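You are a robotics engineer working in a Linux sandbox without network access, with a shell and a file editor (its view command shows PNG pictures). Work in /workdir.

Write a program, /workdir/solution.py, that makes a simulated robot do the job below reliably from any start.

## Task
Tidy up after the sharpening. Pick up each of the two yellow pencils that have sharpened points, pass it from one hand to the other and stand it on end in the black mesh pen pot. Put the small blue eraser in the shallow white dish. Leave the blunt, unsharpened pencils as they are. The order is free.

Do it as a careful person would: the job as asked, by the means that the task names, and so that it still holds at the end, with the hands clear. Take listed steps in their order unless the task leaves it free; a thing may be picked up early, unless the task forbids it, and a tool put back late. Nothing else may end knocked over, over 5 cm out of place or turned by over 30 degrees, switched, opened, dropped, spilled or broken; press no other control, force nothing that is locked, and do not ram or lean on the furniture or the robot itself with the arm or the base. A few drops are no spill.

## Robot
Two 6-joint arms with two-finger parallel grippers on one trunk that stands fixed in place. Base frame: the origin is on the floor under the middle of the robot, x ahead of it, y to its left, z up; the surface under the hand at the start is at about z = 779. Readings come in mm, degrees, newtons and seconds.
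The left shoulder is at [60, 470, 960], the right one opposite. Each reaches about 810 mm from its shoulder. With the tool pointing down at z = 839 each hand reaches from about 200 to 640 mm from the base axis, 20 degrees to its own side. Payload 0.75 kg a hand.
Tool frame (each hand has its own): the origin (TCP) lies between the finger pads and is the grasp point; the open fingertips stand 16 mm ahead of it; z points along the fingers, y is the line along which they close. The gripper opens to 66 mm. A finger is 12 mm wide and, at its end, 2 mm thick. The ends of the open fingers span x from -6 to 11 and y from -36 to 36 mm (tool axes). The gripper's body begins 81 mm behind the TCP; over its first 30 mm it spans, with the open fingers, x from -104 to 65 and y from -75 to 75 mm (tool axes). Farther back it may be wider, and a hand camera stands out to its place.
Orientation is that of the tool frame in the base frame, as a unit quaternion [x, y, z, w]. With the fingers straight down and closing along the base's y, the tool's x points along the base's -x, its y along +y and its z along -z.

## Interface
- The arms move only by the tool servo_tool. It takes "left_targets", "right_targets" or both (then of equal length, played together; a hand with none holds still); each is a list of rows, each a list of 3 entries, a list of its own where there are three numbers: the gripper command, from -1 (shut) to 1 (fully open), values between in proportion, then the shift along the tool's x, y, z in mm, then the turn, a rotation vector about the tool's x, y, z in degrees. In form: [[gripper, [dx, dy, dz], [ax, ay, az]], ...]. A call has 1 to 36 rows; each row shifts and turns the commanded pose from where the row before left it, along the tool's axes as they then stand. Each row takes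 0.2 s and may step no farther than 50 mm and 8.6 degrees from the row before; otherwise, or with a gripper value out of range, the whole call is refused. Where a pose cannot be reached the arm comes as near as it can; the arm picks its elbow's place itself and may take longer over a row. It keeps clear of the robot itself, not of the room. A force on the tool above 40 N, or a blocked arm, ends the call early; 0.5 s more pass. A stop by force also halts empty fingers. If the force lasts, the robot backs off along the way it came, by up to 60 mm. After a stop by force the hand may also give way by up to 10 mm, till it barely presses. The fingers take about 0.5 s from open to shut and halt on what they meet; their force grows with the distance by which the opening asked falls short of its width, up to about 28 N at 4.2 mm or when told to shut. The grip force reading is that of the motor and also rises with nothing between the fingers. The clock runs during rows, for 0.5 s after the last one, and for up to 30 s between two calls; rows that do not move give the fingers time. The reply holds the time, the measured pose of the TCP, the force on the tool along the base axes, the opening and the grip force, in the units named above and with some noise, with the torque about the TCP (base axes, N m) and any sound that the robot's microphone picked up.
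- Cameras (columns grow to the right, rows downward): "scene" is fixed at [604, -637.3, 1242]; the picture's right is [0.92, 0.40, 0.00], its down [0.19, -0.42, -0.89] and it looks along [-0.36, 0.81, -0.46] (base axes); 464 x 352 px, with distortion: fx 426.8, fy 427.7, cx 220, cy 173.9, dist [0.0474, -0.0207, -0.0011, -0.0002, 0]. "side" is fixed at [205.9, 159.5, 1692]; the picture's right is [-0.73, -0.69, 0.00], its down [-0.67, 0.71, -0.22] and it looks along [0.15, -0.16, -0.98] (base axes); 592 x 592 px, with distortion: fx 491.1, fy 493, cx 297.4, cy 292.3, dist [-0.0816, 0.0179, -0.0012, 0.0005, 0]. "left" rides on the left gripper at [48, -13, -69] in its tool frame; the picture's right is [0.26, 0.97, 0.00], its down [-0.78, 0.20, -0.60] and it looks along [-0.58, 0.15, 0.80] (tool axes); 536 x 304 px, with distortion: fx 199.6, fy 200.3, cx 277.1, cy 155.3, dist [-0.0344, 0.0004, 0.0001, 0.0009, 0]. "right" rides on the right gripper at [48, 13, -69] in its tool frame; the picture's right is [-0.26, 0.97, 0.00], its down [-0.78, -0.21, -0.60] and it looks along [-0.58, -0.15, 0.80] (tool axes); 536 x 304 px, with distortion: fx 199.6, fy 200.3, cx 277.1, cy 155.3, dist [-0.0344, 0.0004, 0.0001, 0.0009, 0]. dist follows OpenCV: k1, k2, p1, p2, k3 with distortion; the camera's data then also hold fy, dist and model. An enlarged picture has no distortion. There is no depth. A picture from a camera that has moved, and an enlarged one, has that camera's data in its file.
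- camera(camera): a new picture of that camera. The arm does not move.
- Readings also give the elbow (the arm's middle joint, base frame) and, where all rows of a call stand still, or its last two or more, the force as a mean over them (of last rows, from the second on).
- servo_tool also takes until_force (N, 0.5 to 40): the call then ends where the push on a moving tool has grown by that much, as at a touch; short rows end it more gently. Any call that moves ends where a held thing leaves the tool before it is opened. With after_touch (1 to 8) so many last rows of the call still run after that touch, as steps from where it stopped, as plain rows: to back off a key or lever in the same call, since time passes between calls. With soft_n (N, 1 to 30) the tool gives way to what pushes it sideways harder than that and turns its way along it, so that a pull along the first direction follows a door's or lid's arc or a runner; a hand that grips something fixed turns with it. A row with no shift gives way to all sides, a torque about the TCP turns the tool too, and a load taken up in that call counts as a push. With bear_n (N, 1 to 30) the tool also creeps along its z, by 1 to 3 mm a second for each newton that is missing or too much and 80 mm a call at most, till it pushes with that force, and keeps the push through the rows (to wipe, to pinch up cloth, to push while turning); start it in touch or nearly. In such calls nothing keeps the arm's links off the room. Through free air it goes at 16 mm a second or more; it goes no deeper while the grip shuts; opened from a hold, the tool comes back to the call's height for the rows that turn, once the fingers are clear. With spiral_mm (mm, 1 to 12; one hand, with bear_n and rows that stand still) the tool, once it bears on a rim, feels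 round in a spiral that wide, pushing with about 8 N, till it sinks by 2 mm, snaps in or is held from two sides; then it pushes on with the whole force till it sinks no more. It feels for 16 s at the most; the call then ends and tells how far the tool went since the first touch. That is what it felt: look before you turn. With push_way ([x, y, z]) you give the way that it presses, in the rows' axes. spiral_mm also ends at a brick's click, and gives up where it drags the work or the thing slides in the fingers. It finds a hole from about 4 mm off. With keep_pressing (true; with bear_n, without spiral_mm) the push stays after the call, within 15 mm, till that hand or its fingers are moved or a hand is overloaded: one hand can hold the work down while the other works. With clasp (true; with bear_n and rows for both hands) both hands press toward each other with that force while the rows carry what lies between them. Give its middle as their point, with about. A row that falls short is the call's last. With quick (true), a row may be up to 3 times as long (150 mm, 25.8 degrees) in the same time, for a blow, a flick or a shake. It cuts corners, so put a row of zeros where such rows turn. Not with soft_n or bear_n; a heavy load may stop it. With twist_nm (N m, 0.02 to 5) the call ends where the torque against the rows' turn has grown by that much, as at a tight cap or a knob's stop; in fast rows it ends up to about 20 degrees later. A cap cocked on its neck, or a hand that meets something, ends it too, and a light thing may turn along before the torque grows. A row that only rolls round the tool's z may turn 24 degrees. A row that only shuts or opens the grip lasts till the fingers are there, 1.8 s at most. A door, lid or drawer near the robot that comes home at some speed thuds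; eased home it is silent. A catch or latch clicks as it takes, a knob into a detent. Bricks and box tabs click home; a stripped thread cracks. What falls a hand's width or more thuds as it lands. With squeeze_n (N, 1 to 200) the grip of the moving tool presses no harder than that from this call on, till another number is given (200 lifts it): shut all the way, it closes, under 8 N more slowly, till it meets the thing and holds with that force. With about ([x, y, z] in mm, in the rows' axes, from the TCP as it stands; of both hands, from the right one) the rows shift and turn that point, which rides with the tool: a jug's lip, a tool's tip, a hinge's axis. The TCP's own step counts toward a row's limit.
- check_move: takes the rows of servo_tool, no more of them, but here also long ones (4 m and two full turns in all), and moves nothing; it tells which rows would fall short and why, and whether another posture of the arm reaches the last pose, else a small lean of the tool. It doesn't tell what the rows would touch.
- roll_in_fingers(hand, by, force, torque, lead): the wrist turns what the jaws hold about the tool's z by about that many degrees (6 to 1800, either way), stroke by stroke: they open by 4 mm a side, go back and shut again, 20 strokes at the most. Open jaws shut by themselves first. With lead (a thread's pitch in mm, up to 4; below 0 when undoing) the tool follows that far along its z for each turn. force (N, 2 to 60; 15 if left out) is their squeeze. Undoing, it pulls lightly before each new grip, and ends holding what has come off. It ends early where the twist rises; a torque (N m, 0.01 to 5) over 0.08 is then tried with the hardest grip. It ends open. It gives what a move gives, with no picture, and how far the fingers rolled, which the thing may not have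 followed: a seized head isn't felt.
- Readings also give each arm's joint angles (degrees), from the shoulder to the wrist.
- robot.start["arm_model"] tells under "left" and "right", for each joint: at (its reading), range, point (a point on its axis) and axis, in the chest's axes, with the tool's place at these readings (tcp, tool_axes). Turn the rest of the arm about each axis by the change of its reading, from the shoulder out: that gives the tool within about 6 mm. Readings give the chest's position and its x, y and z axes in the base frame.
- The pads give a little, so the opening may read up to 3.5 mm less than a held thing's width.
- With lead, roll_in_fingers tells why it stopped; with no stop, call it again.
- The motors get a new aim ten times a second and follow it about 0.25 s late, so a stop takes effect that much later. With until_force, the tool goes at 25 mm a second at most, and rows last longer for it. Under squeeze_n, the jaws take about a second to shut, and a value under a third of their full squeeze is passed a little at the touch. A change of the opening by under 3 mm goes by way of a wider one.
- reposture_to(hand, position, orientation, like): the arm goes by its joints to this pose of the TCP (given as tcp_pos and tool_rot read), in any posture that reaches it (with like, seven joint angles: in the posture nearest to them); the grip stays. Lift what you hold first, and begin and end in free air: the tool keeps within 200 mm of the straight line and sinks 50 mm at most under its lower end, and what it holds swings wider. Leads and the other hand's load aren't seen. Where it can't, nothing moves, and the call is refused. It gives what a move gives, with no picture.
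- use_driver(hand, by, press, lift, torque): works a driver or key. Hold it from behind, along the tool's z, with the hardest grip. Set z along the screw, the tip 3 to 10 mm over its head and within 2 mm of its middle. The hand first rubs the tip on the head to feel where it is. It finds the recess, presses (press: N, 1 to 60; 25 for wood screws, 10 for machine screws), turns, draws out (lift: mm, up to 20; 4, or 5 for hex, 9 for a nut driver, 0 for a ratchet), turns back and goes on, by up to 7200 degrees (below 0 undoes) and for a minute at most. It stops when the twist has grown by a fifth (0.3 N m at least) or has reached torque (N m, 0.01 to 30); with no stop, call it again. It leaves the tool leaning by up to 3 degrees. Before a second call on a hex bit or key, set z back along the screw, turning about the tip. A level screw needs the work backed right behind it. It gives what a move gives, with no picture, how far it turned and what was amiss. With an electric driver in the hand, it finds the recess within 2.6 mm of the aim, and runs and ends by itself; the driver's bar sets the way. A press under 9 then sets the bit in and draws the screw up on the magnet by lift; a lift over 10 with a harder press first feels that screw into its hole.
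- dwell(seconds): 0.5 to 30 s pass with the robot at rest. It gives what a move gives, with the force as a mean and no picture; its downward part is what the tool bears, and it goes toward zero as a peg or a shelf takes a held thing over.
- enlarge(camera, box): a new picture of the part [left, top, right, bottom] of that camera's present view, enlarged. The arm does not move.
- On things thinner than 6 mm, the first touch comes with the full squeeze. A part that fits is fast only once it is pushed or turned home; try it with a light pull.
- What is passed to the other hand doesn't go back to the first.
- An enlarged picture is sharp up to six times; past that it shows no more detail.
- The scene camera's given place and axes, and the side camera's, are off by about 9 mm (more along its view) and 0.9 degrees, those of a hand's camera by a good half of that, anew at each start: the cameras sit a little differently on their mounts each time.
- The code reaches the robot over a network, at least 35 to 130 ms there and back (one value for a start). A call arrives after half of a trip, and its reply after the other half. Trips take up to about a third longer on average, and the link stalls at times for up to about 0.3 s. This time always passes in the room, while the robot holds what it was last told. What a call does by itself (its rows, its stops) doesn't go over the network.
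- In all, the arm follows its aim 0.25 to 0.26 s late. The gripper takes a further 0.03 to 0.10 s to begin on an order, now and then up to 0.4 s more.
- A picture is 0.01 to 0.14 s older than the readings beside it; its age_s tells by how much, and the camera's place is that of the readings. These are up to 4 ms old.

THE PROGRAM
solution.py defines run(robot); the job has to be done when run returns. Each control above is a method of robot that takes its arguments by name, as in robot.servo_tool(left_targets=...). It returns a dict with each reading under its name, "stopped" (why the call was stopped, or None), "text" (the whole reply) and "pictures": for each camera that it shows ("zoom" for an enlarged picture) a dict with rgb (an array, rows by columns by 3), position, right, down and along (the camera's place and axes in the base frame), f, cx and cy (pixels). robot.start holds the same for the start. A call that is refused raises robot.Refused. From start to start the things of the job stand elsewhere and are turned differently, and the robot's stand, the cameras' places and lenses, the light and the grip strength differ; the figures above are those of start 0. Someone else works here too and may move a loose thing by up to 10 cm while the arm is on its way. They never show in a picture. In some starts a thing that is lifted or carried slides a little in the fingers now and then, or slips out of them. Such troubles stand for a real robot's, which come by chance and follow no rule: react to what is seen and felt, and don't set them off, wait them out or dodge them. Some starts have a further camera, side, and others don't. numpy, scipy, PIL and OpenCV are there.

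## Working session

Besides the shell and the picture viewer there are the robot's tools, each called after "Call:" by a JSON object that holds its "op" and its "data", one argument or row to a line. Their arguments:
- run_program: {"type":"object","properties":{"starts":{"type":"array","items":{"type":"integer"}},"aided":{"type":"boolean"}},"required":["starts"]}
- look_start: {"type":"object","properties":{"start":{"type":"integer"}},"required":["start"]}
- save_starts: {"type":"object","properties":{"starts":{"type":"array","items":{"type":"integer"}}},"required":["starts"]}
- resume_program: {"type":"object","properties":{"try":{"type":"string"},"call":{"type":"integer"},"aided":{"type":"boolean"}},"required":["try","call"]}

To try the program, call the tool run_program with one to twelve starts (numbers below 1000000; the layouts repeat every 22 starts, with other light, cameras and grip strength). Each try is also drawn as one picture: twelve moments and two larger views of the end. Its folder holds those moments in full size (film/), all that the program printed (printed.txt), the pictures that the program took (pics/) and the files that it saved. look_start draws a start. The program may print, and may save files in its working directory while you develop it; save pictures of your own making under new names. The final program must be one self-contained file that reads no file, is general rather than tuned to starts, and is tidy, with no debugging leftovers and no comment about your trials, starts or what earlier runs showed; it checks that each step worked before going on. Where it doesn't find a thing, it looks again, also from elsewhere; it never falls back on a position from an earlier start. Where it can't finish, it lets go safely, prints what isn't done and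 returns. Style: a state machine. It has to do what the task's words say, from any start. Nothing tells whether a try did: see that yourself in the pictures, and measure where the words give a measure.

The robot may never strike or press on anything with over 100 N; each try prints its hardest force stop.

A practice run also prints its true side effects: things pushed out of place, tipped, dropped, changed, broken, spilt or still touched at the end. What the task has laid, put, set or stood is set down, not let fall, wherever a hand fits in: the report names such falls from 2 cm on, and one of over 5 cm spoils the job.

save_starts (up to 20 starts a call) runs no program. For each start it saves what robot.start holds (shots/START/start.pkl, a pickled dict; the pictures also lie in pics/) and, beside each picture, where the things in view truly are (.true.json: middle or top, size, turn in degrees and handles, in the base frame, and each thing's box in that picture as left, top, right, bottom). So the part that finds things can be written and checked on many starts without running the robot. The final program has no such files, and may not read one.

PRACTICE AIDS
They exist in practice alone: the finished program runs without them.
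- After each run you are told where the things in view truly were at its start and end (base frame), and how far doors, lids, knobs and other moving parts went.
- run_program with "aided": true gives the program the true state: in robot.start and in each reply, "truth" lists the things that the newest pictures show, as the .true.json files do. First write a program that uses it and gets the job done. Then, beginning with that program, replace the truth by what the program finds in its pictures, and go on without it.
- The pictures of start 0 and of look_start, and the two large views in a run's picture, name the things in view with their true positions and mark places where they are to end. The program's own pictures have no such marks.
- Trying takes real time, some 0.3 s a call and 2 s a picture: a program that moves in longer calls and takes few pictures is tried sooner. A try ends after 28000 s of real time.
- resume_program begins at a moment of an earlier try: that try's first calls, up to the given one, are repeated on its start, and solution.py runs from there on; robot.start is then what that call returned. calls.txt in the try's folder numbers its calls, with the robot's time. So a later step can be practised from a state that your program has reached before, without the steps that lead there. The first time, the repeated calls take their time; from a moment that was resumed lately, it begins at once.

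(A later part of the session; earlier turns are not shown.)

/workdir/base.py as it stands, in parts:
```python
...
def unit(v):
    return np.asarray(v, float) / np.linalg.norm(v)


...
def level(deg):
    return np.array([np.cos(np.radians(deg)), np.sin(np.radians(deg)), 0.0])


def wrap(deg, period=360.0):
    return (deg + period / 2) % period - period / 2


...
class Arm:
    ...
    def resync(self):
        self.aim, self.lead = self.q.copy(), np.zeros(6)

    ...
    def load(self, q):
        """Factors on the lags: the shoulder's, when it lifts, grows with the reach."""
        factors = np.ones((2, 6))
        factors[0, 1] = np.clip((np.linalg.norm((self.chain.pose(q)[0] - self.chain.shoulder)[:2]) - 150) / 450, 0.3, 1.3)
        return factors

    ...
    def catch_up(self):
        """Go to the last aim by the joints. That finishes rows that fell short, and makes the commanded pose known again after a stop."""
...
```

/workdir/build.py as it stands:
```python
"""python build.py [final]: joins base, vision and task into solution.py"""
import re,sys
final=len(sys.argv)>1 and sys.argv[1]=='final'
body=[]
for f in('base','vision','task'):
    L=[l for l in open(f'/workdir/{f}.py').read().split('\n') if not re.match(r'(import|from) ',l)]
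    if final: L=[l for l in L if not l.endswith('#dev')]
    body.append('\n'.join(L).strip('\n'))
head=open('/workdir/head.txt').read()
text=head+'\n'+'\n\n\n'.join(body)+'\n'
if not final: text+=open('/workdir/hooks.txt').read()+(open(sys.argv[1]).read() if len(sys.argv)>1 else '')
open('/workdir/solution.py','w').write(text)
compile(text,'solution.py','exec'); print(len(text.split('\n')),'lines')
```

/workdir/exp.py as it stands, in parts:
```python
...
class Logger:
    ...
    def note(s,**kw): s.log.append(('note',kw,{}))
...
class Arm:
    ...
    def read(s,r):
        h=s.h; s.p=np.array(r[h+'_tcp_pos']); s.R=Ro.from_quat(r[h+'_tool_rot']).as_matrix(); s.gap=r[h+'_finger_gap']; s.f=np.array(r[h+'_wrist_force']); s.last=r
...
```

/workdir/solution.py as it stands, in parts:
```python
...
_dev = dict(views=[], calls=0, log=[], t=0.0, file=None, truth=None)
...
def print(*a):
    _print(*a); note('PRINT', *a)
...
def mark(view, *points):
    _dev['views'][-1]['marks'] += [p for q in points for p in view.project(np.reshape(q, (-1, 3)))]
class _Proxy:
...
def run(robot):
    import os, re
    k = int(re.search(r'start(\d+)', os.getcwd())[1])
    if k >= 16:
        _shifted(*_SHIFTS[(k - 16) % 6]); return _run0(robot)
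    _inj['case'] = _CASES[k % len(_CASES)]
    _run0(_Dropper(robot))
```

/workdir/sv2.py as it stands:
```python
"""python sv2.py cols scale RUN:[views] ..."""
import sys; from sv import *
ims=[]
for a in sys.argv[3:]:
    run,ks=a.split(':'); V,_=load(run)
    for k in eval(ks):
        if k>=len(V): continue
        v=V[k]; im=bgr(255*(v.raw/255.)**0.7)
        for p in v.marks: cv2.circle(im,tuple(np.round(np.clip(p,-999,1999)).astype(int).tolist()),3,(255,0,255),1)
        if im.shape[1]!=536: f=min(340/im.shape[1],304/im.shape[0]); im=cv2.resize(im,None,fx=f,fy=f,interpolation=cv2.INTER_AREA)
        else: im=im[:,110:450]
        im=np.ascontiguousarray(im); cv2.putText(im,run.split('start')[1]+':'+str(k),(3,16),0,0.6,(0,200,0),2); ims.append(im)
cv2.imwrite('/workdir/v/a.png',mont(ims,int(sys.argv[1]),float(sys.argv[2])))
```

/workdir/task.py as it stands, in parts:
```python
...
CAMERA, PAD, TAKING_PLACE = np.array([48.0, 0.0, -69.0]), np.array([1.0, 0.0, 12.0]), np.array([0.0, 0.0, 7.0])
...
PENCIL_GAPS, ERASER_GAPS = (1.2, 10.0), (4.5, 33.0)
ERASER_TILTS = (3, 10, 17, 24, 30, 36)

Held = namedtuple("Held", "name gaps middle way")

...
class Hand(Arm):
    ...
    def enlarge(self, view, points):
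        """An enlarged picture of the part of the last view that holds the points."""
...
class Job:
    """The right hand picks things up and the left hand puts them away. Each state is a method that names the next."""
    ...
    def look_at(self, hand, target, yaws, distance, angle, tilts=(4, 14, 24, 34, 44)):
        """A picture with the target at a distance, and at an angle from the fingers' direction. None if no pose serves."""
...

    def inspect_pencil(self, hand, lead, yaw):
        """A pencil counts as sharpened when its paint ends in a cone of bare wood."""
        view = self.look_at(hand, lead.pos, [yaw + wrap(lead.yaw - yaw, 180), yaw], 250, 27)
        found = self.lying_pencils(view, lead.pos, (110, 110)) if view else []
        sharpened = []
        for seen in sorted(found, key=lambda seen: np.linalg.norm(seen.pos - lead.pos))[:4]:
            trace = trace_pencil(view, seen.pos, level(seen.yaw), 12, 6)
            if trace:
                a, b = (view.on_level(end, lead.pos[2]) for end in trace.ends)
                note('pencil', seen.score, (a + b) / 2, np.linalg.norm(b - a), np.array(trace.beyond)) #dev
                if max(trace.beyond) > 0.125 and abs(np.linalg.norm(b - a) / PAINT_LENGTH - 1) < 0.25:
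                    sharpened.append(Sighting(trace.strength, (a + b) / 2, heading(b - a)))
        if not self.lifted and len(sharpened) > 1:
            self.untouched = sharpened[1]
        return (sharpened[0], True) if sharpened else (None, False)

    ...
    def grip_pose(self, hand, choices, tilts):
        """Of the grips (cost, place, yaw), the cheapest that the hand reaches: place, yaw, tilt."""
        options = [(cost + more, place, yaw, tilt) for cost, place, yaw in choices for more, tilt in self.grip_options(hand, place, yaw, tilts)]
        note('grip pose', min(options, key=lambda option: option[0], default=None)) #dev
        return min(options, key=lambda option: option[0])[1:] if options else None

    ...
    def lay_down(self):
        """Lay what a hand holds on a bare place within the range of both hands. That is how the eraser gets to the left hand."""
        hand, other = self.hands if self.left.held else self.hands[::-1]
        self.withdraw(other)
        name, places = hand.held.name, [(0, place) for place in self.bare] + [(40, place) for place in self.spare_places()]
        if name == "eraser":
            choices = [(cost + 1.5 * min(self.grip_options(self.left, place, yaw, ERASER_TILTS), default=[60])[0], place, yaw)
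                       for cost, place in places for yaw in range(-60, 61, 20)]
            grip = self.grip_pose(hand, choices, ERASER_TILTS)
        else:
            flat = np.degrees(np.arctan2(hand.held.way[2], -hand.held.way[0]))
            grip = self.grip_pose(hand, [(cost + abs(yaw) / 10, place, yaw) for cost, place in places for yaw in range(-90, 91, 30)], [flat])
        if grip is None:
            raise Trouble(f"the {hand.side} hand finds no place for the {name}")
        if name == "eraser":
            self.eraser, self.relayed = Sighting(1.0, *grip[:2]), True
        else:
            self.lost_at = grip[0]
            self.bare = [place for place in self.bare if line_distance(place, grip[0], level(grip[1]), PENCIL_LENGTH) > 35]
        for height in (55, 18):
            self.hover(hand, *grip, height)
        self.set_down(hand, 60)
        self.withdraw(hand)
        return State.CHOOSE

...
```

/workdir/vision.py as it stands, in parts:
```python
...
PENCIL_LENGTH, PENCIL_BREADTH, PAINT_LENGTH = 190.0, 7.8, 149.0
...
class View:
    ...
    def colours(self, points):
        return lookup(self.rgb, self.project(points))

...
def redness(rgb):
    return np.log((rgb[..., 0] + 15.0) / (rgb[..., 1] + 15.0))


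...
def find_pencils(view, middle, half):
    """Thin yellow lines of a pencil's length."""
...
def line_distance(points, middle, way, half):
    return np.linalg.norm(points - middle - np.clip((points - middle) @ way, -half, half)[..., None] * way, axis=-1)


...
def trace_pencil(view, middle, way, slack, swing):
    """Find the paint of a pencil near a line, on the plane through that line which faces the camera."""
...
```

```bash
cd /workdir && cat > x_zoom.txt <<'E'
def run(robot):
    import pickle as pk
    D = pk.load(open('/workdir/runs/021_start3/dev.pkl', 'rb'))
    start = dict(D['start']); start['pictures'] = pk.load(open('/workdir/shots/3/start.pkl', 'rb'))['pictures']
    now = robot.start
    p = _Proxy(robot); p.start = start
    job = Job(p)
    for h in job.hands: h.read(now); h.resync(); h.catch_up()
    job.pot = np.array([486., 143, 764])
    try:
        for hand, spot, yaw, z in ((job.right, (263, -38), 21, 789), (job.right, (263, -38), 60, 789), (job.right, (700, -130), 10, 820), (job.right, (700, -130), 30, 820)):
            spot = np.r_[spot, z].astype(float)
            view = job.look_at(hand, spot, [yaw], 250, 27)
            if view is None: note('no view'); continue
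            for seen in sorted(find_pencils(view, spot, (110, 110)), key=lambda s: np.linalg.norm(s.pos - spot))[:3]:
                t = trace_pencil(view, seen.pos, level(seen.yaw), 12, 6)
                if not t: continue
                way = unit(t.ends[1] - t.ends[0])
                close = hand.enlarge(view, np.array([t.ends[0] - 35 * way, t.ends[1] + 35 * way]))
                u = trace_pencil(close, t.ends.mean(0), way, 8, 4)
                note('zoom', seen.pos, np.linalg.norm(t.ends[1] - t.ends[0]), np.array(t.beyond), u and (np.linalg.norm(u.ends[1] - u.ends[0]), np.array(u.beyond)))
                if u:
                    mark(close, u.ends); way = unit(u.ends[1] - u.ends[0]); ac = unit(np.cross(way, u.ends[0] - close.pos))
                    for e, w in ((u.ends[0], -way), (u.ends[1], way)):
                        pts = e + np.arange(0, 28, 2.)[:, None] * w
                        note('   red', redness(close.colours(pts)), np.maximum(redness(close.colours(pts + 8 * ac)), redness(close.colours(pts - 8 * ac))).mean())
    finally:
        for d in _dev['views']: d['rgb'] = cv2.imencode('.png', d['rgb'])[1]
        pickle.dump(dict(views=_dev['views'], log=_dev['log'], start=D['start']), open('dev.pkl', 'wb'))
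E
python build.py x_zoom.txt; sed -n 180,187p runs/021_start3/calls.txt | cut -c1-120
```

```text
1541 lines
180 274.7 s servo_tool
181 279.1 s servo_tool
182 282.9 s servo_tool
183 283.0 s camera
184 285.9 s servo_tool
185 286.0 s camera
186 286.7 s camera
187 286.8 s camera
```

Call:
{"op": "resume_program", "data": {
  "try": "021_start3",
  "call": 183
}}

```text
start 3: the program ran to its end; ended at 303 s after 19 calls; force stops 0; side effects: none; picture: runs/022_start3/film.png
truly, at the start (base frame, mm): sharpened pencil middle [460.0, -80.0, 789.0], turned 180.0 degrees; pen pot top [486.0, 143.0, 764.0], turned 89.0 degrees; sharpened pencil middle [459.0, -155.0, 789.0], turned -174.0 degrees; small block eraser middle [457.0, -328.0, 789.0], turned -70.0 degrees; eraser dish middle [338.0, 108.0, 770.0], turned -85.0 degrees; sticky note middle [500.0, -202.0, 785.0], turned -84.0 degrees; steel ruler middle [303.0, -171.0, 780.0], turned -90.0 degrees; square work board middle [511.0, -201.0, 782.0], turned -89.0 degrees; sharpener rotor middle [323.0, 291.0, 874.0], turned to -0.0 degrees (shut 0.0, open 360.0); small block eraser middle [325.0, 87.0, 768.0], turned -82.0 degrees; small block eraser middle [322.0, 127.0, 768.0], turned -73.0 degrees; small block eraser middle [351.0, 129.0, 768.0], turned -91.0 degrees; electric pencil sharpener middle [323.0, 291.0, 840.0], turned -96.0 degrees; shavings bin middle [310.0, 303.0, 859.0], turned -96.0 degrees; small barrel plug middle [314.0, 237.0, 781.0], turned -6.0 degrees; pen pot middle [486.0, 143.0, 809.0], turned 89.0 degrees
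truly, at the end (base frame, mm): sharpened pencil middle [500.0, 129.0, 842.0], turned 141.0 degrees; pen pot top [486.0, 142.0, 764.0], turned 89.0 degrees; sharpened pencil middle [281.0, -21.0, 782.0], turned 19.0 degrees; small block eraser middle [455.0, -322.0, 789.0], turned -71.0 degrees; eraser dish middle [338.0, 108.0, 770.0], turned -85.0 degrees; square work board middle [512.0, -196.0, 782.0], turned -90.0 degrees; sticky note middle [500.0, -196.0, 785.0], turned -85.0 degrees; sharpener rotor middle [323.0, 291.0, 874.0], turned to -0.0 degrees (shut 0.0, open 360.0); unsharpened pencil middle [747.0, -174.0, 820.0], turned -172.0 degrees; unsharpened pencil middle [748.0, -205.0, 820.0], turned -172.0 degrees; unsharpened pencil middle [743.0, -143.0, 820.0], turned -172.0 degrees; unsharpened pencil middle [750.0, -237.0, 820.0], turned -172.0 degrees; unsharpened pencil middle [747.0, -271.0, 820.0], turned -172.0 degrees; pencil tray middle [740.0, -153.0, 802.0], turned -89.0 degrees; shavings bin middle [310.0, 303.0, 859.0], turned -96.0 degrees; narrow work board middle [755.0, -219.0, 782.0], turned -91.0 degrees
truly, parts that move: sharpener rotor turns from 0 (shut) to 360 (open) degrees: -0 at the start, -0 to -0 on the way, -0 at the end
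```

```bash
cd /workdir && cut -c1-200 runs/022_start3/notes.txt; python sv2.py 6 0.8 "022_start3:range(12)"
```

```text
[c0 v-1 0s] catch up {} [ 0. -0.  0.]
[c1 v-1 284s] catch up {} [ 0. -0.  0.]
[c4 v-1 287s] calib right [-1.79  3.74  3.3 ] 16.26
[c5 v1 287s] zoom [277. -28. 789.] 159.0 [0.05 0.16] ((159.00151849213484), ([0.02, 0.19]))
[c5 v1 287s]    red [0.31 0.1  0.13 0.11 0.14 0.13 0.14 0.26 0.25 0.16 0.14 0.16 0.13 0.16] 0.17
[c5 v1 287s]    red [0.36 0.38 0.36 0.36 0.4  0.35 0.31 0.29 0.18 0.12 0.07 0.06 0.07 0.07] 0.08
[c6 v2 287s] zoom [439. 136. 789.] 75.72 [0.04 0.  ] ((98.49386281207562), ([0.17, 0.07]))
[c6 v2 287s]    red [0.64 0.53 0.48 0.38 0.47 0.3  0.33 0.3  0.37 0.29 0.19 0.22 0.18 0.14] 0.2
[c6 v2 287s]    red [0.29 0.21 0.21 0.21 0.2  0.18 0.2  0.17 0.21 0.22 0.29  nan  nan  nan] nan
[c8 v2 291s] calib right [-1.3   2.93  5.1 ] 40.85
[c9 v4 291s] zoom [275. -34. 789.] 159.01 [0.09 0.19] ((165.99999999999997), ([0.02, 0.27]))
[c9 v4 291s]    red [0.15 0.15 0.27 0.33 0.33 0.17 0.12 0.13 0.13 0.14 0.09 0.09 0.13 0.18] nan
[c9 v4 291s]    red [0.39 0.39 0.37 0.39 0.39 0.39 0.38 0.37 0.32 0.33 0.39 0.29 0.38 0.42] 0.07
[c11 v4 297s] calib right [-1.3   3.09  5.1 ] 50.39
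[c12 v6 297s] zoom [ 726. -148.  820.] 154.0 [0. 0.] ((157.00037484924366), ([0.  , 0.02]))
[c12 v6 297s]    red [0.32 0.38 0.32 0.35 0.11 0.36 0.37 0.39 0.4  0.17 0.16 0.17 0.15 0.12] 0.33
[c12 v6 297s]    red [0.26 0.17 0.11 0.15 0.12 0.11 0.21 0.2  0.17 0.3  0.27 0.15 0.12 0.12] nan
[c13 v7 297s] zoom [ 732. -178.  820.] 156.0 [0. 0.] ((157.0), ([0.  , 0.03]))
[c13 v7 297s]    red [0.34 0.36 0.39 0.35 0.37 0.38 0.37 0.38 0.37 0.39 0.41 0.15 0.17 0.16] 0.41
[c13 v7 297s]    red [0.27 0.19 0.08 0.14 0.12 0.04 0.17 0.19 0.17 0.23 0.34 0.2  0.15 0.15] nan
[c14 v8 297s] zoom [ 734. -208.  820.] 156.01 [0. 0.] ((158.00339509894235), ([0.  , 0.04]))
[c14 v8 297s]    red [0.26 0.38 0.41 0.36 0.38 0.39 0.37 0.37 0.38 0.4  0.4  0.59 0.17 0.17] 0.43
[c14 v8 297s]    red [0.25 0.11 0.05 0.13 0.11 0.06 0.2  0.21 0.18 0.26 0.29 0.21 0.22 0.2 ] nan
[c17 v10 301s] zoom [ 740. -146.  820.] 160.04 [0.   0.02] ((159.00151849213484), ([0.  , 0.05]))
[c17 v10 301s]    red [0.29 0.4  0.34 0.36 0.37 0.38 0.16 0.16 0.16 0.16 0.13 0.11 0.11 0.1 ] 0.2
[c17 v10 301s]    red [0.28 0.25 0.14 0.15 0.17 0.11 0.15 0.23 0.19 0.2  0.34 0.37 0.2  0.15] 0.2
[c18 v11 301s] zoom [ 732. -178.  820.] 160.03 [0.01 0.05] ((159.00341658691033), ([0.01, 0.04]))
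[c18 v11 301s]    red [0.29 0.4  0.35 0.36 0.38 0.4  0.39 0.4  0.31 0.16 0.17 0.18 0.17 0.15] 0.31
[c18 v11 301s]    red [0.29 0.22 0.11 0.14 0.15 0.09 0.16 0.2  0.18 0.21 0.39 0.32 0.21 0.19] 0.18
[c19 v12 301s] zoom [ 734. -208.  820.] 158.0 [0. 0.] ((160.00343807487835), ([0.  , 0.03]))
[c19 v12 301s]    red [0.3  0.37 0.41 0.39 0.37 0.37 0.41 0.39 0.24 0.16 0.17 0.15 0.15 0.14] 0.32
[c19 v12 301s]    red [0.28 0.21 0.09 0.13 0.12 0.08 0.18 0.22 0.21 0.19 0.36 0.28 0.15 0.15] 0.18Traceback (most recent call last):
  File "/workdir/sv2.py", line 5, in <module>
    run,ks=a.split(':'); V,_=load(run)
                             ~~~~^^^^^
  File "/workdir/sv.py", line 7, in load
    G={c:white_balance(dict(rgb=cv2.imread(glob.glob(f'/workdir/runs/{run}/pics/000_{c}.png')[0])[...,::-1])) if WB else np.ones(3,np.float32) for c in set(cams)}
                                           ~~~~~~~~~~~~~~~~~~~~~~~~~~~~~~~~~~~~~~~~~~~~~~~~~~^^^
IndexError: list index out of range
```

View /workdir/v/a.png

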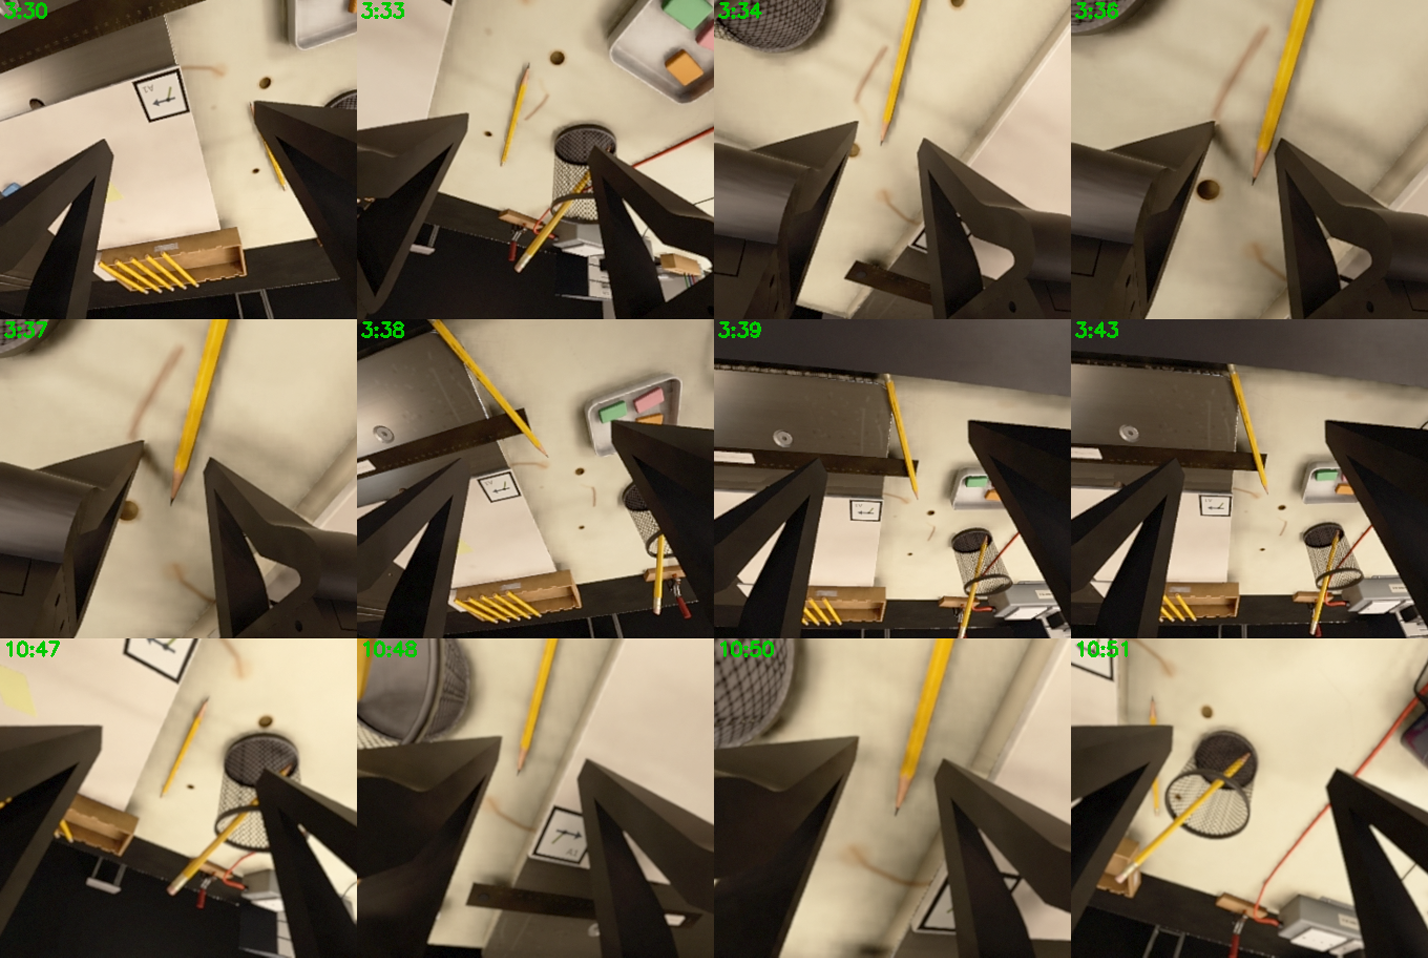

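```bash
cd /workdir && python - <<'E'
s=open('task.py').read()
s=s.replace('''    def inspect_pencil(self, hand, lead, yaw):
        """A pencil counts as sharpened when its paint ends in a cone of bare wood."""
''','''    def is_sharpened(self, hand, view, trace):
        """Whether a pencil's paint ends in a reddish cone of bare wood. In doubt, an enlarged picture decides."""
        if max(trace.beyond) <= WOOD_REDNESS:
            way = unit(trace.ends[1] - trace.ends[0])
            trace = trace_pencil(hand.enlarge(view, trace.ends + np.outer([-35, 35], way)), trace.ends.mean(0), way, 8, 4)
            note('enlarged point', trace and np.array(trace.beyond)) #dev
        return trace is not None and max(trace.beyond) > WOOD_REDNESS

    def inspect_pencil(self, hand, lead, yaw):
''')
s=s.replace("if max(trace.beyond) > 0.125 and abs(np.linalg.norm(b - a) / PAINT_LENGTH - 1) < 0.25:","if abs(np.linalg.norm(b - a) / PAINT_LENGTH - 1) < 0.25 and self.is_sharpened(hand, view, trace):")
s=s.replace("ERASER_TILTS = (3, 10, 17, 24, 30, 36)\n","ERASER_TILTS = (3, 10, 17, 24, 30, 36)\nWOOD_REDNESS = 0.125\n")
s=s.replace("""            flat = np.degrees(np.arctan2(hand.held.way[2], -hand.held.way[0]))
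            grip = self.grip_pose(hand, [(cost + abs(yaw) / 10, place, yaw) for cost, place in places for yaw in range(-90, 91, 30)], [flat])
""","""            middle, way = hand.held.middle, hand.held.way
            choices = [(cost + abs(wrap(yaw, 180)) / 3, place + (PAD - middle) @ way * level(yaw), yaw)
                       for cost, place in places for yaw in range(-180, 180, 20)]
            grip = self.grip_pose(hand, choices, [np.degrees(np.arctan2(way[2], -way[0]))])
""")
s=s.replace("""            self.lost_at = grip[0]
            self.bare = [place for place in self.bare if line_distance(place, grip[0], level(grip[1]), PENCIL_LENGTH) > 35]
""","""            self.lost_at = grip[0]
""")
open('task.py','w').write(s)
s=open('sv.py').read(); print(s[:700])
s=open('x_drop.txt').read()
s=s.replace("if k >= 16:","if 16 <= k < 22:")
open('x_drop.txt','w').write(s)
E
grep -h " pencil 0\." runs/01[579]*/notes.txt | sed 's/[][]/ /g' | awk '{L=$(NF-2); m=($(NF-1)>$NF)?$(NF-1):$NF; if (L>112 && L<186) printf "%.2f\n", m}' | sort | uniq -c | awk '{printf "%s:%s ",$2,$1}'; python build.py x_drop.txt
```

```text
"""python sv.py RUN "[views]" cols scale: montage of the kept views"""
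import sys; from dev import *; from vision import View,white_balance
import os; WB=not os.environ.get('NOWB')
def load(run):
    D=pickle.load(open(glob.glob(f'/workdir/runs/{run}*/dev.pkl')[0] if not run[-1].isdigit() or '_' not in run else f'/workdir/runs/{run}/dev.pkl','rb')); out=[]
    cams=[kw['camera'] for n,kw,r in D['log'] if n in('camera','enlarge')]
    G={c:white_balance(dict(rgb=cv2.imread(glob.glob(f'/workdir/runs/{run}/pics/000_{c}.png')[0])[...,::-1])) if WB else np.ones(3,np.float32) for c in set(cams)}
    for d,c in zip(D['views'],cams):
        v=View.__new__(View); v.__dict__.update(d); v.raw=cv2.imde
0.00:1 0.02:1 0.08:1 0.14:1 0.15:2 0.16:3 0.17:4 0.18:10 0.19:17 0.20:20 0.21:21 0.22:9 0.23:10 0.24:12 0.25:3 0.26:2 0.27:1 0.28:1 0.30:1 1572 lines
```

Call:
{"op": "run_program", "data": {
  "starts": [3,25,26,27,28,33,34,35],
  "aided": true
}}

```text
start 3: the program ran to its end; ended at 602 s after 316 calls; force stops 0; side effects: none; picture: runs/023_start3/film.png
truly, at the start (base frame, mm): sharpened pencil middle [460.0, -80.0, 789.0], turned 180.0 degrees; pen pot top [486.0, 143.0, 764.0], turned 89.0 degrees; sharpened pencil middle [459.0, -155.0, 789.0], turned -174.0 degrees; small block eraser middle [457.0, -328.0, 789.0], turned -70.0 degrees; eraser dish middle [338.0, 108.0, 770.0], turned -85.0 degrees; sticky note middle [500.0, -202.0, 785.0], turned -84.0 degrees; steel ruler middle [303.0, -171.0, 780.0], turned -90.0 degrees; square work board middle [511.0, -201.0, 782.0], turned -89.0 degrees; sharpener rotor middle [323.0, 291.0, 874.0], turned to -0.0 degrees (shut 0.0, open 360.0); small block eraser middle [325.0, 87.0, 768.0], turned -82.0 degrees; small block eraser middle [322.0, 127.0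, 768.0], turned -73.0 degrees; small block eraser middle [351.0, 129.0, 768.0], turned -91.0 degrees; electric pencil sharpener middle [323.0, 291.0, 840.0], turned -96.0 degrees; shavings bin middle [310.0, 303.0, 859.0], turned -96.0 degrees; small barrel plug middle [314.0, 237.0, 781.0], turned -6.0 degrees; pen pot middle [486.0, 143.0, 809.0], turned 89.0 degrees
truly, at the end (base frame, mm): sharpened pencil middle [503.0, 134.0, 841.0], turned 150.0 degrees; pen pot top [486.0, 143.0, 764.0], turned 89.0 degrees; sharpened pencil middle [508.0, 46.0, 764.0], turned -132.0 degrees; small block eraser middle [353.0, 88.0, 768.0], turned 94.0 degrees; eraser dish middle [339.0, 106.0, 770.0], turned -85.0 degrees; sharpener rotor middle [323.0, 291.0, 874.0], turned to -0.0 degrees (shut 0.0, open 360.0); shavings bin middle [310.0, 303.0, 859.0], turned -96.0 degrees; electric pencil sharpener middle [323.0, 291.0, 840.0], turned -96.0 degrees; small barrel plug middle [314.0, 237.0, 781.0], turned -6.0 degrees; steel ruler middle [303.0, -171.0, 780.0], turned -90.0 degrees; small block eraser middle [323.0, 125.0, 768.0], turned -73.0 degrees; small block eraser middle [352.0, 127.0, 768.0], turned -91.0 degrees; small block eraser middle [326.0, 85.0, 768.0], turned -82.0 degrees; sharpener lead middle [398.0, 372.0, 771.0]; pen pot middle [486.0, 143.0, 809.0], turned 89.0 degrees; sticky note middle [501.0, -202.0, 785.0], turned -84.0 degrees
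truly, parts that move: sharpener rotor turns from 0 (shut) to 360 (open) degrees: -0 at the start, -0 to -0 on the way, -0 at the end
PASS_PENCIL: the right arm was stopped: the held thing left the tool
RECOVER: the pencil is not in the right hand
PICK_PENCIL: the left hand cannot get there
PICK_PENCIL: the left hand cannot get there
PICK_PENCIL: the left hand cannot get there
PICK_PENCIL: the left hand cannot get there
PICK_PENCIL: the left hand cannot get there
PICK_PENCIL: the left hand cannot get there
PICK_PENCIL: the left hand cannot get there
PICK_PENCIL: the left hand cannot get there
PICK_PENCIL: the left hand cannot get there
PICK_PENCIL: the left hand cannot get there
Not done: 1 of the sharpened pencils not seen standing in the pot.

start 25: the program ran to its end; ended at 473 s after 303 calls; force stops 0; side effects: none; picture: runs/023_start25/film.png
truly, at the start (base frame, mm): sharpened pencil middle [460.0, -80.0, 789.0], turned 180.0 degrees; pen pot top [486.0, 143.0, 764.0], turned 89.0 degrees; sharpened pencil middle [459.0, -155.0, 789.0], turned -174.0 degrees; small block eraser middle [457.0, -328.0, 789.0], turned -70.0 degrees; eraser dish middle [338.0, 108.0, 770.0], turned -85.0 degrees; steel ruler middle [303.0, -171.0, 780.0], turned -90.0 degrees; small block eraser middle [325.0, 87.0, 768.0], turned -82.0 degrees; small block eraser middle [322.0, 127.0, 768.0], turned -73.0 degrees; small block eraser middle [351.0, 129.0, 768.0], turned -91.0 degrees; electric pencil sharpener middle [323.0, 291.0, 840.0], turned -96.0 degrees; sticky note middle [500.0, -202.0, 785.0], turned -84.0 degrees; small barrel plug middle [314.0, 237.0, 781.0], turned -6.0 degrees; shavings bin middle [310.0, 303.0, 859.0], turned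 -96.0 degrees; square work board middle [511.0, -201.0, 782.0], turned -89.0 degrees; pen pot middle [486.0, 143.0, 809.0], turned 89.0 degrees; extension cord middle [384.0, 281.0, 710.0]
truly, at the end (base frame, mm): sharpened pencil middle [495.0, 124.0, 842.0], turned 134.0 degrees; pen pot top [486.0, 143.0, 764.0], turned 89.0 degrees; sharpened pencil middle [505.0, 134.0, 842.0], turned 142.0 degrees; small block eraser middle [355.0, 93.0, 768.0], turned -174.0 degrees; eraser dish middle [340.0, 106.0, 770.0], turned -85.0 degrees; shavings bin middle [310.0, 303.0, 859.0], turned -96.0 degrees; electric pencil sharpener middle [323.0, 291.0, 840.0], turned -96.0 degrees; small barrel plug middle [314.0, 237.0, 781.0], turned -6.0 degrees; steel ruler middle [303.0, -171.0, 780.0], turned -90.0 degrees; small block eraser middle [323.0, 125.0, 768.0], turned -73.0 degrees; small block eraser middle [352.0, 128.0, 768.0], turned -91.0 degrees; small block eraser middle [327.0, 85.0, 768.0], turned -82.0 degrees; sharpener lead middle [398.0, 372.0, 771.0]; pen pot middle [486.0, 143.0, 809.0], turned 89.0 degrees; sticky note middle [500.0, -202.0, 785.0], turned -84.0 degrees; square work board middle [511.0, -201.0, 782.0], turned -89.0 degrees
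PASS_PENCIL: the right arm was stopped: the held thing left the tool
RECOVER: the pencil is not in the right hand

start 26: the program ran to its end; ended at 498 s after 312 calls; force stops 0; side effects: tray pencil went back to the first hand; picture: runs/023_start26/film.png
truly, at the start (base frame, mm): sharpened pencil middle [510.0, -80.0, 789.0], turned 180.0 degrees; pen pot top [563.0, 63.0, 764.0], turned 100.0 degrees; sharpened pencil middle [509.0, -155.0, 789.0], turned -174.0 degrees; small block eraser middle [557.0, -274.0, 789.0], turned 30.0 degrees; eraser dish middle [442.0, 21.0, 770.0], turned 164.0 degrees; steel ruler middle [353.0, -171.0, 780.0], turned -90.0 degrees; sharpener rotor middle [373.0, 291.0, 874.0], turned to -0.0 degrees (shut 0.0, open 360.0); small block eraser middle [427.0, 40.0, 768.0], turned 167.0 degrees; electric pencil sharpener middle [373.0, 291.0, 840.0], turned -96.0 degrees; shavings bin middle [360.0, 303.0, 859.0], turned -96.0 degrees; small barrel plug middle [364.0, 237.0, 781.0], turned -6.0 degrees; small block eraser middle [457.0, 1.0, 768.0], turned 158.0 degrees; small block eraser middle [465.0, 29.0, 768.0], turned 176.0 degrees; sticky note middle [550.0, -202.0, 785.0], turned -84.0 degrees; square work board middle [561.0, -201.0, 782.0], turned -89.0 degrees; pen pot middle [563.0, 63.0, 809.0], turned 100.0 degrees
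truly, at the end (base frame, mm): sharpened pencil middle [582.0, 55.0, 842.0], turned 135.0 degrees; pen pot top [563.0, 63.0, 764.0], turned 100.0 degrees; sharpened pencil middle [575.0, 46.0, 842.0], turned 136.0 degrees; small block eraser middle [422.0, 13.0, 768.0], turned -17.0 degrees; eraser dish middle [443.0, 20.0, 770.0], turned 164.0 degrees; sharpener rotor middle [373.0, 291.0, 874.0], turned to -0.0 degrees (shut 0.0, open 360.0); shavings bin middle [360.0, 303.0, 859.0], turned -96.0 degrees; electric pencil sharpener middle [373.0, 291.0, 840.0], turned -96.0 degrees; small barrel plug middle [364.0, 237.0, 781.0], turned -6.0 degrees; steel ruler middle [353.0, -171.0, 780.0], turned -90.0 degrees; sharpener lead middle [448.0, 372.0, 771.0]; extension cord middle [434.0, 281.0, 710.0]; small block eraser middle [428.0, 39.0, 768.0], turned 167.0 degrees; sticky note middle [551.0, -202.0, 785.0], turned -84.0 degrees; small block eraser middle [466.0, 28.0, 768.0], turned 176.0 degrees; square work board middle [563.0, -201.0, 782.0], turned -89.0 degrees
truly, parts that move: sharpener rotor turns from 0 (shut) to 360 (open) degrees: -0 at the start, -0 to -0 on the way, -0 at the end
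STAND_PENCIL: the left arm was stopped: the held thing left the tool
RECOVER: the pencil is not in the left hand

start 27: the program ran to its end; ended at 443 s after 288 calls; force stops 0; side effects: none; picture: runs/023_start27/film.png
truly, at the start (base frame, mm): sharpened pencil middle [460.0, -30.0, 789.0], turned 180.0 degrees; pen pot top [598.0, 128.0, 764.0], turned -74.0 degrees; sharpened pencil middle [459.0, -105.0, 789.0], turned -174.0 degrees; small block eraser middle [538.0, -208.0, 789.0], turned 83.0 degrees; eraser dish middle [267.0, 171.0, 770.0], turned 94.0 degrees; steel ruler middle [303.0, -121.0, 780.0], turned -90.0 degrees; sharpener rotor middle [323.0, 341.0, 874.0], turned to -0.0 degrees (shut 0.0, open 360.0); sticky note middle [500.0, -152.0, 785.0], turned -84.0 degrees; square work board middle [511.0, -151.0, 782.0], turned -89.0 degrees; electric pencil sharpener middle [323.0, 341.0, 840.0], turned -96.0 degrees; shavings bin middle [310.0, 353.0, 859.0], turned -96.0 degrees; small block eraser middle [283.0, 152.0, 768.0], turned 106.0 degrees; small block eraser middle [280.0, 192.0, 768.0], turned 97.0 degrees; small block eraser middle [254.0, 150.0, 768.0], turned 88.0 degrees; small barrel plug middle [314.0, 287.0, 781.0], turned -6.0 degrees; pen pot middle [598.0, 128.0, 809.0], turned -74.0 degrees
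truly, at the end (base frame, mm): sharpened pencil middle [614.0, 117.0, 842.0], turned 146.0 degrees; pen pot top [598.0, 128.0, 764.0], turned -74.0 degrees; sharpened pencil middle [610.0, 110.0, 842.0], turned 146.0 degrees; small block eraser middle [257.0, 188.0, 768.0], turned -87.0 degrees; eraser dish middle [270.0, 170.0, 770.0], turned 93.0 degrees; sharpener rotor middle [323.0, 341.0, 874.0], turned to -0.0 degrees (shut 0.0, open 360.0); shavings bin middle [310.0, 353.0, 859.0], turned -96.0 degrees; electric pencil sharpener middle [323.0, 341.0, 840.0], turned -96.0 degrees; small barrel plug middle [314.0, 287.0, 781.0], turned -6.0 degrees; small block eraser middle [283.0, 191.0, 768.0], turned 96.0 degrees; small block eraser middle [285.0, 151.0, 768.0], turned 106.0 degrees; small block eraser middle [256.0, 149.0, 768.0], turned 88.0 degrees; steel ruler middle [303.0, -121.0, 780.0], turned -90.0 degrees; sharpener lead middle [398.0, 422.0, 771.0]; extension cord middle [384.0, 331.0, 710.0]; sticky note middle [509.0, -151.0, 785.0], turned -83.0 degrees
truly, parts that move: sharpener rotor turns from 0 (shut) to 360 (open) degrees: -0 at the start, -0 to -0 on the way, -0 at the end; clamp lever turns from -3 (shut) to 75 (open) degrees: -0.5 at the start, -0.5 to -0.5 on the way, -0.5 at the end
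PASS_PENCIL: the right arm was stopped: the held thing left the tool
RECOVER: the pencil is not in the right hand

start 28: the program ran to its end; ended at 564 s after 344 calls; force stops 0; side effects: board pencil went back to the first hand; picture: runs/023_start28/film.png
truly, at the start (base frame, mm): sharpened pencil middle [460.0, -80.0, 789.0], turned 180.0 degrees; pen pot top [478.0, 22.0, 764.0], turned -23.0 degrees; sharpened pencil middle [459.0, -155.0, 789.0], turned -174.0 degrees; small block eraser middle [461.0, -283.0, 789.0], turned 15.0 degrees; eraser dish middle [320.0, 92.0, 770.0], turned -95.0 degrees; sticky note middle [500.0, -202.0, 785.0], turned -84.0 degrees; square work board middle [511.0, -201.0, 782.0], turned -89.0 degrees; steel ruler middle [303.0, -171.0, 780.0], turned -90.0 degrees; small block eraser middle [304.0, 73.0, 768.0], turned -92.0 degrees; small block eraser middle [307.0, 113.0, 768.0], turned -83.0 degrees; electric pencil sharpener middle [323.0, 291.0, 840.0], turned -96.0 degrees; small block eraser middle [336.0, 111.0, 768.0], turned -101.0 degrees; shavings bin middle [310.0, 303.0, 859.0], turned -96.0 degrees; thick cable connector middle [484.0, -574.0, 788.0], turned 27.0 degrees; unsharpened pencil middle [747.0, -271.0, 820.0], turned -171.0 degrees; small barrel plug middle [314.0, 237.0, 781.0], turned -6.0 degrees
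truly, at the end (base frame, mm): sharpened pencil middle [491.0, 42.0, 841.0], turned 126.0 degrees; pen pot top [478.0, 57.0, 764.0], turned -26.0 degrees; sharpened pencil middle [485.0, 38.0, 842.0], turned 126.0 degrees; small block eraser middle [338.0, 74.0, 768.0], turned -4.0 degrees; eraser dish middle [323.0, 91.0, 770.0], turned -94.0 degrees; shavings bin middle [310.0, 303.0, 859.0], turned -96.0 degrees; electric pencil sharpener middle [323.0, 291.0, 840.0], turned -96.0 degrees; small barrel plug middle [314.0, 237.0, 781.0], turned -6.0 degrees; steel ruler middle [303.0, -171.0, 780.0], turned -90.0 degrees; small block eraser middle [309.0, 112.0, 768.0], turned -82.0 degrees; small block eraser middle [338.0, 110.0, 768.0], turned -100.0 degrees; sharpener lead middle [398.0, 372.0, 771.0]; small block eraser middle [307.0, 72.0, 768.0], turned -91.0 degrees; extension cord middle [384.0, 281.0, 710.0]; sticky note middle [501.0, -198.0, 785.0], turned -84.0 degrees; pen pot middle [478.0, 57.0, 809.0], turned -26.0 degrees
STAND_PENCIL: the left arm was stopped: the held thing left the tool
RECOVER: the pencil is not in the left hand

start 33: the program ran to its end; ended at 524 s after 332 calls; force stops 0; side effects: none; picture: runs/023_start33/film.png
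truly, at the start (base frame, mm): sharpened pencil middle [460.0, -30.0, 789.0], turned 180.0 degrees; pen pot top [495.0, 108.0, 764.0], turned -148.0 degrees; sharpened pencil middle [459.0, -105.0, 789.0], turned -174.0 degrees; small block eraser middle [430.0, -292.0, 789.0], turned 38.0 degrees; eraser dish middle [329.0, 115.0, 770.0], turned -83.0 degrees; small block eraser middle [341.0, 136.0, 768.0], turned -89.0 degrees; small block eraser middle [317.0, 93.0, 768.0], turned -80.0 degrees; small block eraser middle [312.0, 133.0, 768.0], turned -71.0 degrees; pen pot middle [495.0, 108.0, 809.0], turned -148.0 degrees; steel ruler middle [303.0, -121.0, 780.0], turned -90.0 degrees; electric pencil sharpener middle [323.0, 341.0, 840.0], turned -96.0 degrees; small barrel plug middle [314.0, 287.0, 781.0], turned -6.0 degrees; sticky note middle [500.0, -152.0, 785.0], turned -84.0 degrees; square work board middle [511.0, -151.0, 782.0], turned -89.0 degrees; extension cord middle [384.0, 331.0, 710.0]; sharpener lead middle [398.0, 422.0, 771.0]
truly, at the end (base frame, mm): sharpened pencil middle [514.0, 97.0, 843.0], turned 123.0 degrees; pen pot top [495.0, 108.0, 764.0], turned -148.0 degrees; sharpened pencil middle [504.0, 90.0, 842.0], turned 127.0 degrees; small block eraser middle [346.0, 96.0, 768.0], turned -84.0 degrees; eraser dish middle [331.0, 114.0, 770.0], turned -83.0 degrees; electric pencil sharpener middle [323.0, 341.0, 840.0], turned -96.0 degrees; small barrel plug middle [314.0, 287.0, 781.0], turned -6.0 degrees; steel ruler middle [303.0, -121.0, 780.0], turned -90.0 degrees; small block eraser middle [314.0, 132.0, 768.0], turned -71.0 degrees; small block eraser middle [343.0, 135.0, 768.0], turned -89.0 degrees; small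 block eraser middle [317.0, 92.0, 768.0], turned -80.0 degrees; sharpener lead middle [398.0, 422.0, 771.0]; pen pot middle [495.0, 108.0, 809.0], turned -148.0 degrees; extension cord middle [384.0, 331.0, 710.0]; sticky note middle [501.0, -150.0, 785.0], turned -84.0 degrees; square work board middle [513.0, -149.0, 782.0], turned -90.0 degrees
PASS_PENCIL: the right arm was stopped: the held thing left the tool
RECOVER: the pencil is not in the right hand
PICK_ERASER: the eraser is not where it was

start 34: the program ran to its end; ended at 1228 s after 737 calls; force stops 0; side effects: none; picture: runs/023_start34/film.png
truly, at the start (base frame, mm): sharpened pencil middle [460.0, -30.0, 789.0], turned -180.0 degrees; pen pot top [485.0, 111.0, 764.0], turned -152.0 degrees; sharpened pencil middle [459.0, -105.0, 789.0], turned -174.0 degrees; small block eraser middle [525.0, -200.0, 789.0], turned -177.0 degrees; eraser dish middle [321.0, 152.0, 770.0], turned 142.0 degrees; small block eraser middle [328.0, 128.0, 768.0], turned 136.0 degrees; small block eraser middle [346.0, 151.0, 768.0], turned 154.0 degrees; small block eraser middle [314.0, 176.0, 768.0], turned 145.0 degrees; pen pot middle [485.0, 111.0, 809.0], turned -152.0 degrees; electric pencil sharpener middle [323.0, 341.0, 840.0], turned -96.0 degrees; small barrel plug middle [314.0, 287.0, 781.0], turned -6.0 degrees; steel ruler middle [303.0, -121.0, 780.0], turned -90.0 degrees; sticky note middle [500.0, -152.0, 785.0], turned -84.0 degrees; square work board middle [512.0, -151.0, 782.0], turned -89.0 degrees; extension cord middle [384.0, 331.0, 710.0]; sharpener lead middle [398.0, 422.0, 771.0]
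truly, at the end (base frame, mm): sharpened pencil middle [568.0, 47.0, 764.0], turned 180.0 degrees; pen pot top [497.0, 139.0, 764.0], turned -154.0 degrees; sharpened pencil middle [514.0, 128.0, 842.0], turned 136.0 degrees; small block eraser middle [302.0, 149.0, 768.0], turned 141.0 degrees; eraser dish middle [322.0, 150.0, 770.0], turned 142.0 degrees; electric pencil sharpener middle [323.0, 341.0, 840.0], turned -96.0 degrees; small barrel plug middle [314.0, 287.0, 781.0], turned -6.0 degrees; small block eraser middle [315.0, 174.0, 768.0], turned 145.0 degrees; steel ruler middle [303.0, -121.0, 780.0], turned -90.0 degrees; small block eraser middle [347.0, 150.0, 768.0], turned 154.0 degrees; small block eraser middle [329.0, 127.0, 768.0], turned 136.0 degrees; pen pot middle [497.0, 139.0, 809.0], turned -154.0 degrees; sticky note middle [500.0, -156.0, 785.0], turned -84.0 degrees; sharpener lead middle [398.0, 422.0, 771.0]; square work board middle [512.0, -155.0, 782.0], turned -89.0 degrees; extension cord middle [384.0, 331.0, 710.0]
truly, parts that move: clamp lever turns from -3 (shut) to 75 (open) degrees: -0.5 at the start, -0.5 to -0.5 on the way, -0.5 at the end
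STAND_PENCIL: the left arm was stopped: the held thing left the tool
RECOVER: the pencil is not in the left hand
PICK_PENCIL: the left hand did not get the pencil
PICK_PENCIL: the left hand did not get the pencil
PICK_PENCIL: the left hand did not get the pencil
PICK_PENCIL: the left hand did not get the pencil
PICK_PENCIL: the left hand did not get the pencil
PICK_PENCIL: the left hand did not get the pencil
PICK_PENCIL: the left hand did not get the pencil
PICK_PENCIL: the left hand did not get the pencil
PICK_PENCIL: the left hand did not get the pencil
PICK_PENCIL: the left hand did not get the pencil
Not done: 1 of the sharpened pencils not seen standing in the pot.

start 35: the program ran to its end; ended at 1393 s after 612 calls; force stops 0; side effects: none; picture: runs/023_start35/film.png
truly, at the start (base frame, mm): sharpened pencil middle [510.0, -30.0, 789.0], turned 180.0 degrees; pen pot top [602.0, 173.0, 764.0], turned 25.0 degrees; sharpened pencil middle [509.0, -105.0, 789.0], turned -174.0 degrees; small block eraser middle [568.0, -191.0, 789.0], turned 180.0 degrees; eraser dish middle [363.0, 142.0, 770.0], turned 45.0 degrees; small block eraser middle [359.0, 118.0, 768.0], turned 57.0 degrees; small block eraser middle [339.0, 138.0, 768.0], turned 39.0 degrees; small block eraser middle [387.0, 146.0, 768.0], turned 48.0 degrees; steel ruler middle [353.0, -121.0, 780.0], turned -90.0 degrees; sharpener rotor middle [373.0, 341.0, 874.0], turned to -0.0 degrees (shut 0.0, open 360.0); small barrel plug middle [364.0, 287.0, 781.0], turned -6.0 degrees; electric pencil sharpener middle [373.0, 341.0, 840.0], turned -96.0 degrees; shavings bin middle [360.0, 353.0, 859.0], turned -96.0 degrees; sticky note middle [550.0, -152.0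, 785.0], turned -84.0 degrees; square work board middle [561.0, -151.0, 782.0], turned -89.0 degrees; pen pot middle [602.0, 173.0, 809.0], turned 25.0 degrees
truly, at the end (base frame, mm): sharpened pencil middle [622.0, 171.0, 842.0], turned 157.0 degrees; pen pot top [602.0, 173.0, 764.0], turned 25.0 degrees; sharpened pencil middle [539.0, 82.0, 764.0], turned -155.0 degrees; small block eraser middle [360.0, 160.0, 768.0], turned 50.0 degrees; eraser dish middle [362.0, 142.0, 770.0], turned 47.0 degrees; sharpener rotor middle [373.0, 341.0, 874.0], turned to -0.0 degrees (shut 0.0, open 360.0); shavings bin middle [360.0, 353.0, 859.0], turned -96.0 degrees; electric pencil sharpener middle [373.0, 341.0, 840.0], turned -96.0 degrees; small barrel plug middle [364.0, 287.0, 781.0], turned -6.0 degrees; steel ruler middle [353.0, -121.0, 780.0], turned -90.0 degrees; small block eraser middle [338.0, 136.0, 768.0], turned 41.0 degrees; small block eraser middle [359.0, 117.0, 768.0], turned 59.0 degrees; small block eraser middle [389.0, 144.0, 768.0], turned 48.0 degrees; sharpener lead middle [448.0, 422.0, 771.0]; extension cord middle [434.0, 331.0, 710.0]; sticky note middle [551.0, -152.0, 785.0], turned -84.0 degrees
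truly, parts that move: sharpener rotor turns from 0 (shut) to 360 (open) degrees: -0 at the start, -0 to -0 on the way, -0 at the end
PASS_PENCIL: the right arm was stopped: the held thing left the tool
RECOVER: the pencil is not in the right hand
PICK_PENCIL: the pencil has been moved
PICK_PENCIL: the pencil has been moved
PICK_PENCIL: the pencil has been moved
PICK_PENCIL: the pencil has been moved
PICK_PENCIL: the pencil has been moved
PICK_PENCIL: the pencil has been moved
PICK_PENCIL: the pencil has been moved
PICK_PENCIL: the pencil has been moved
PICK_PENCIL: the pencil has been moved
PICK_PENCIL: the pencil has been moved
PICK_ERASER: the eraser is not where it was
Not done: 1 of the sharpened pencils not seen standing in the pot.
```

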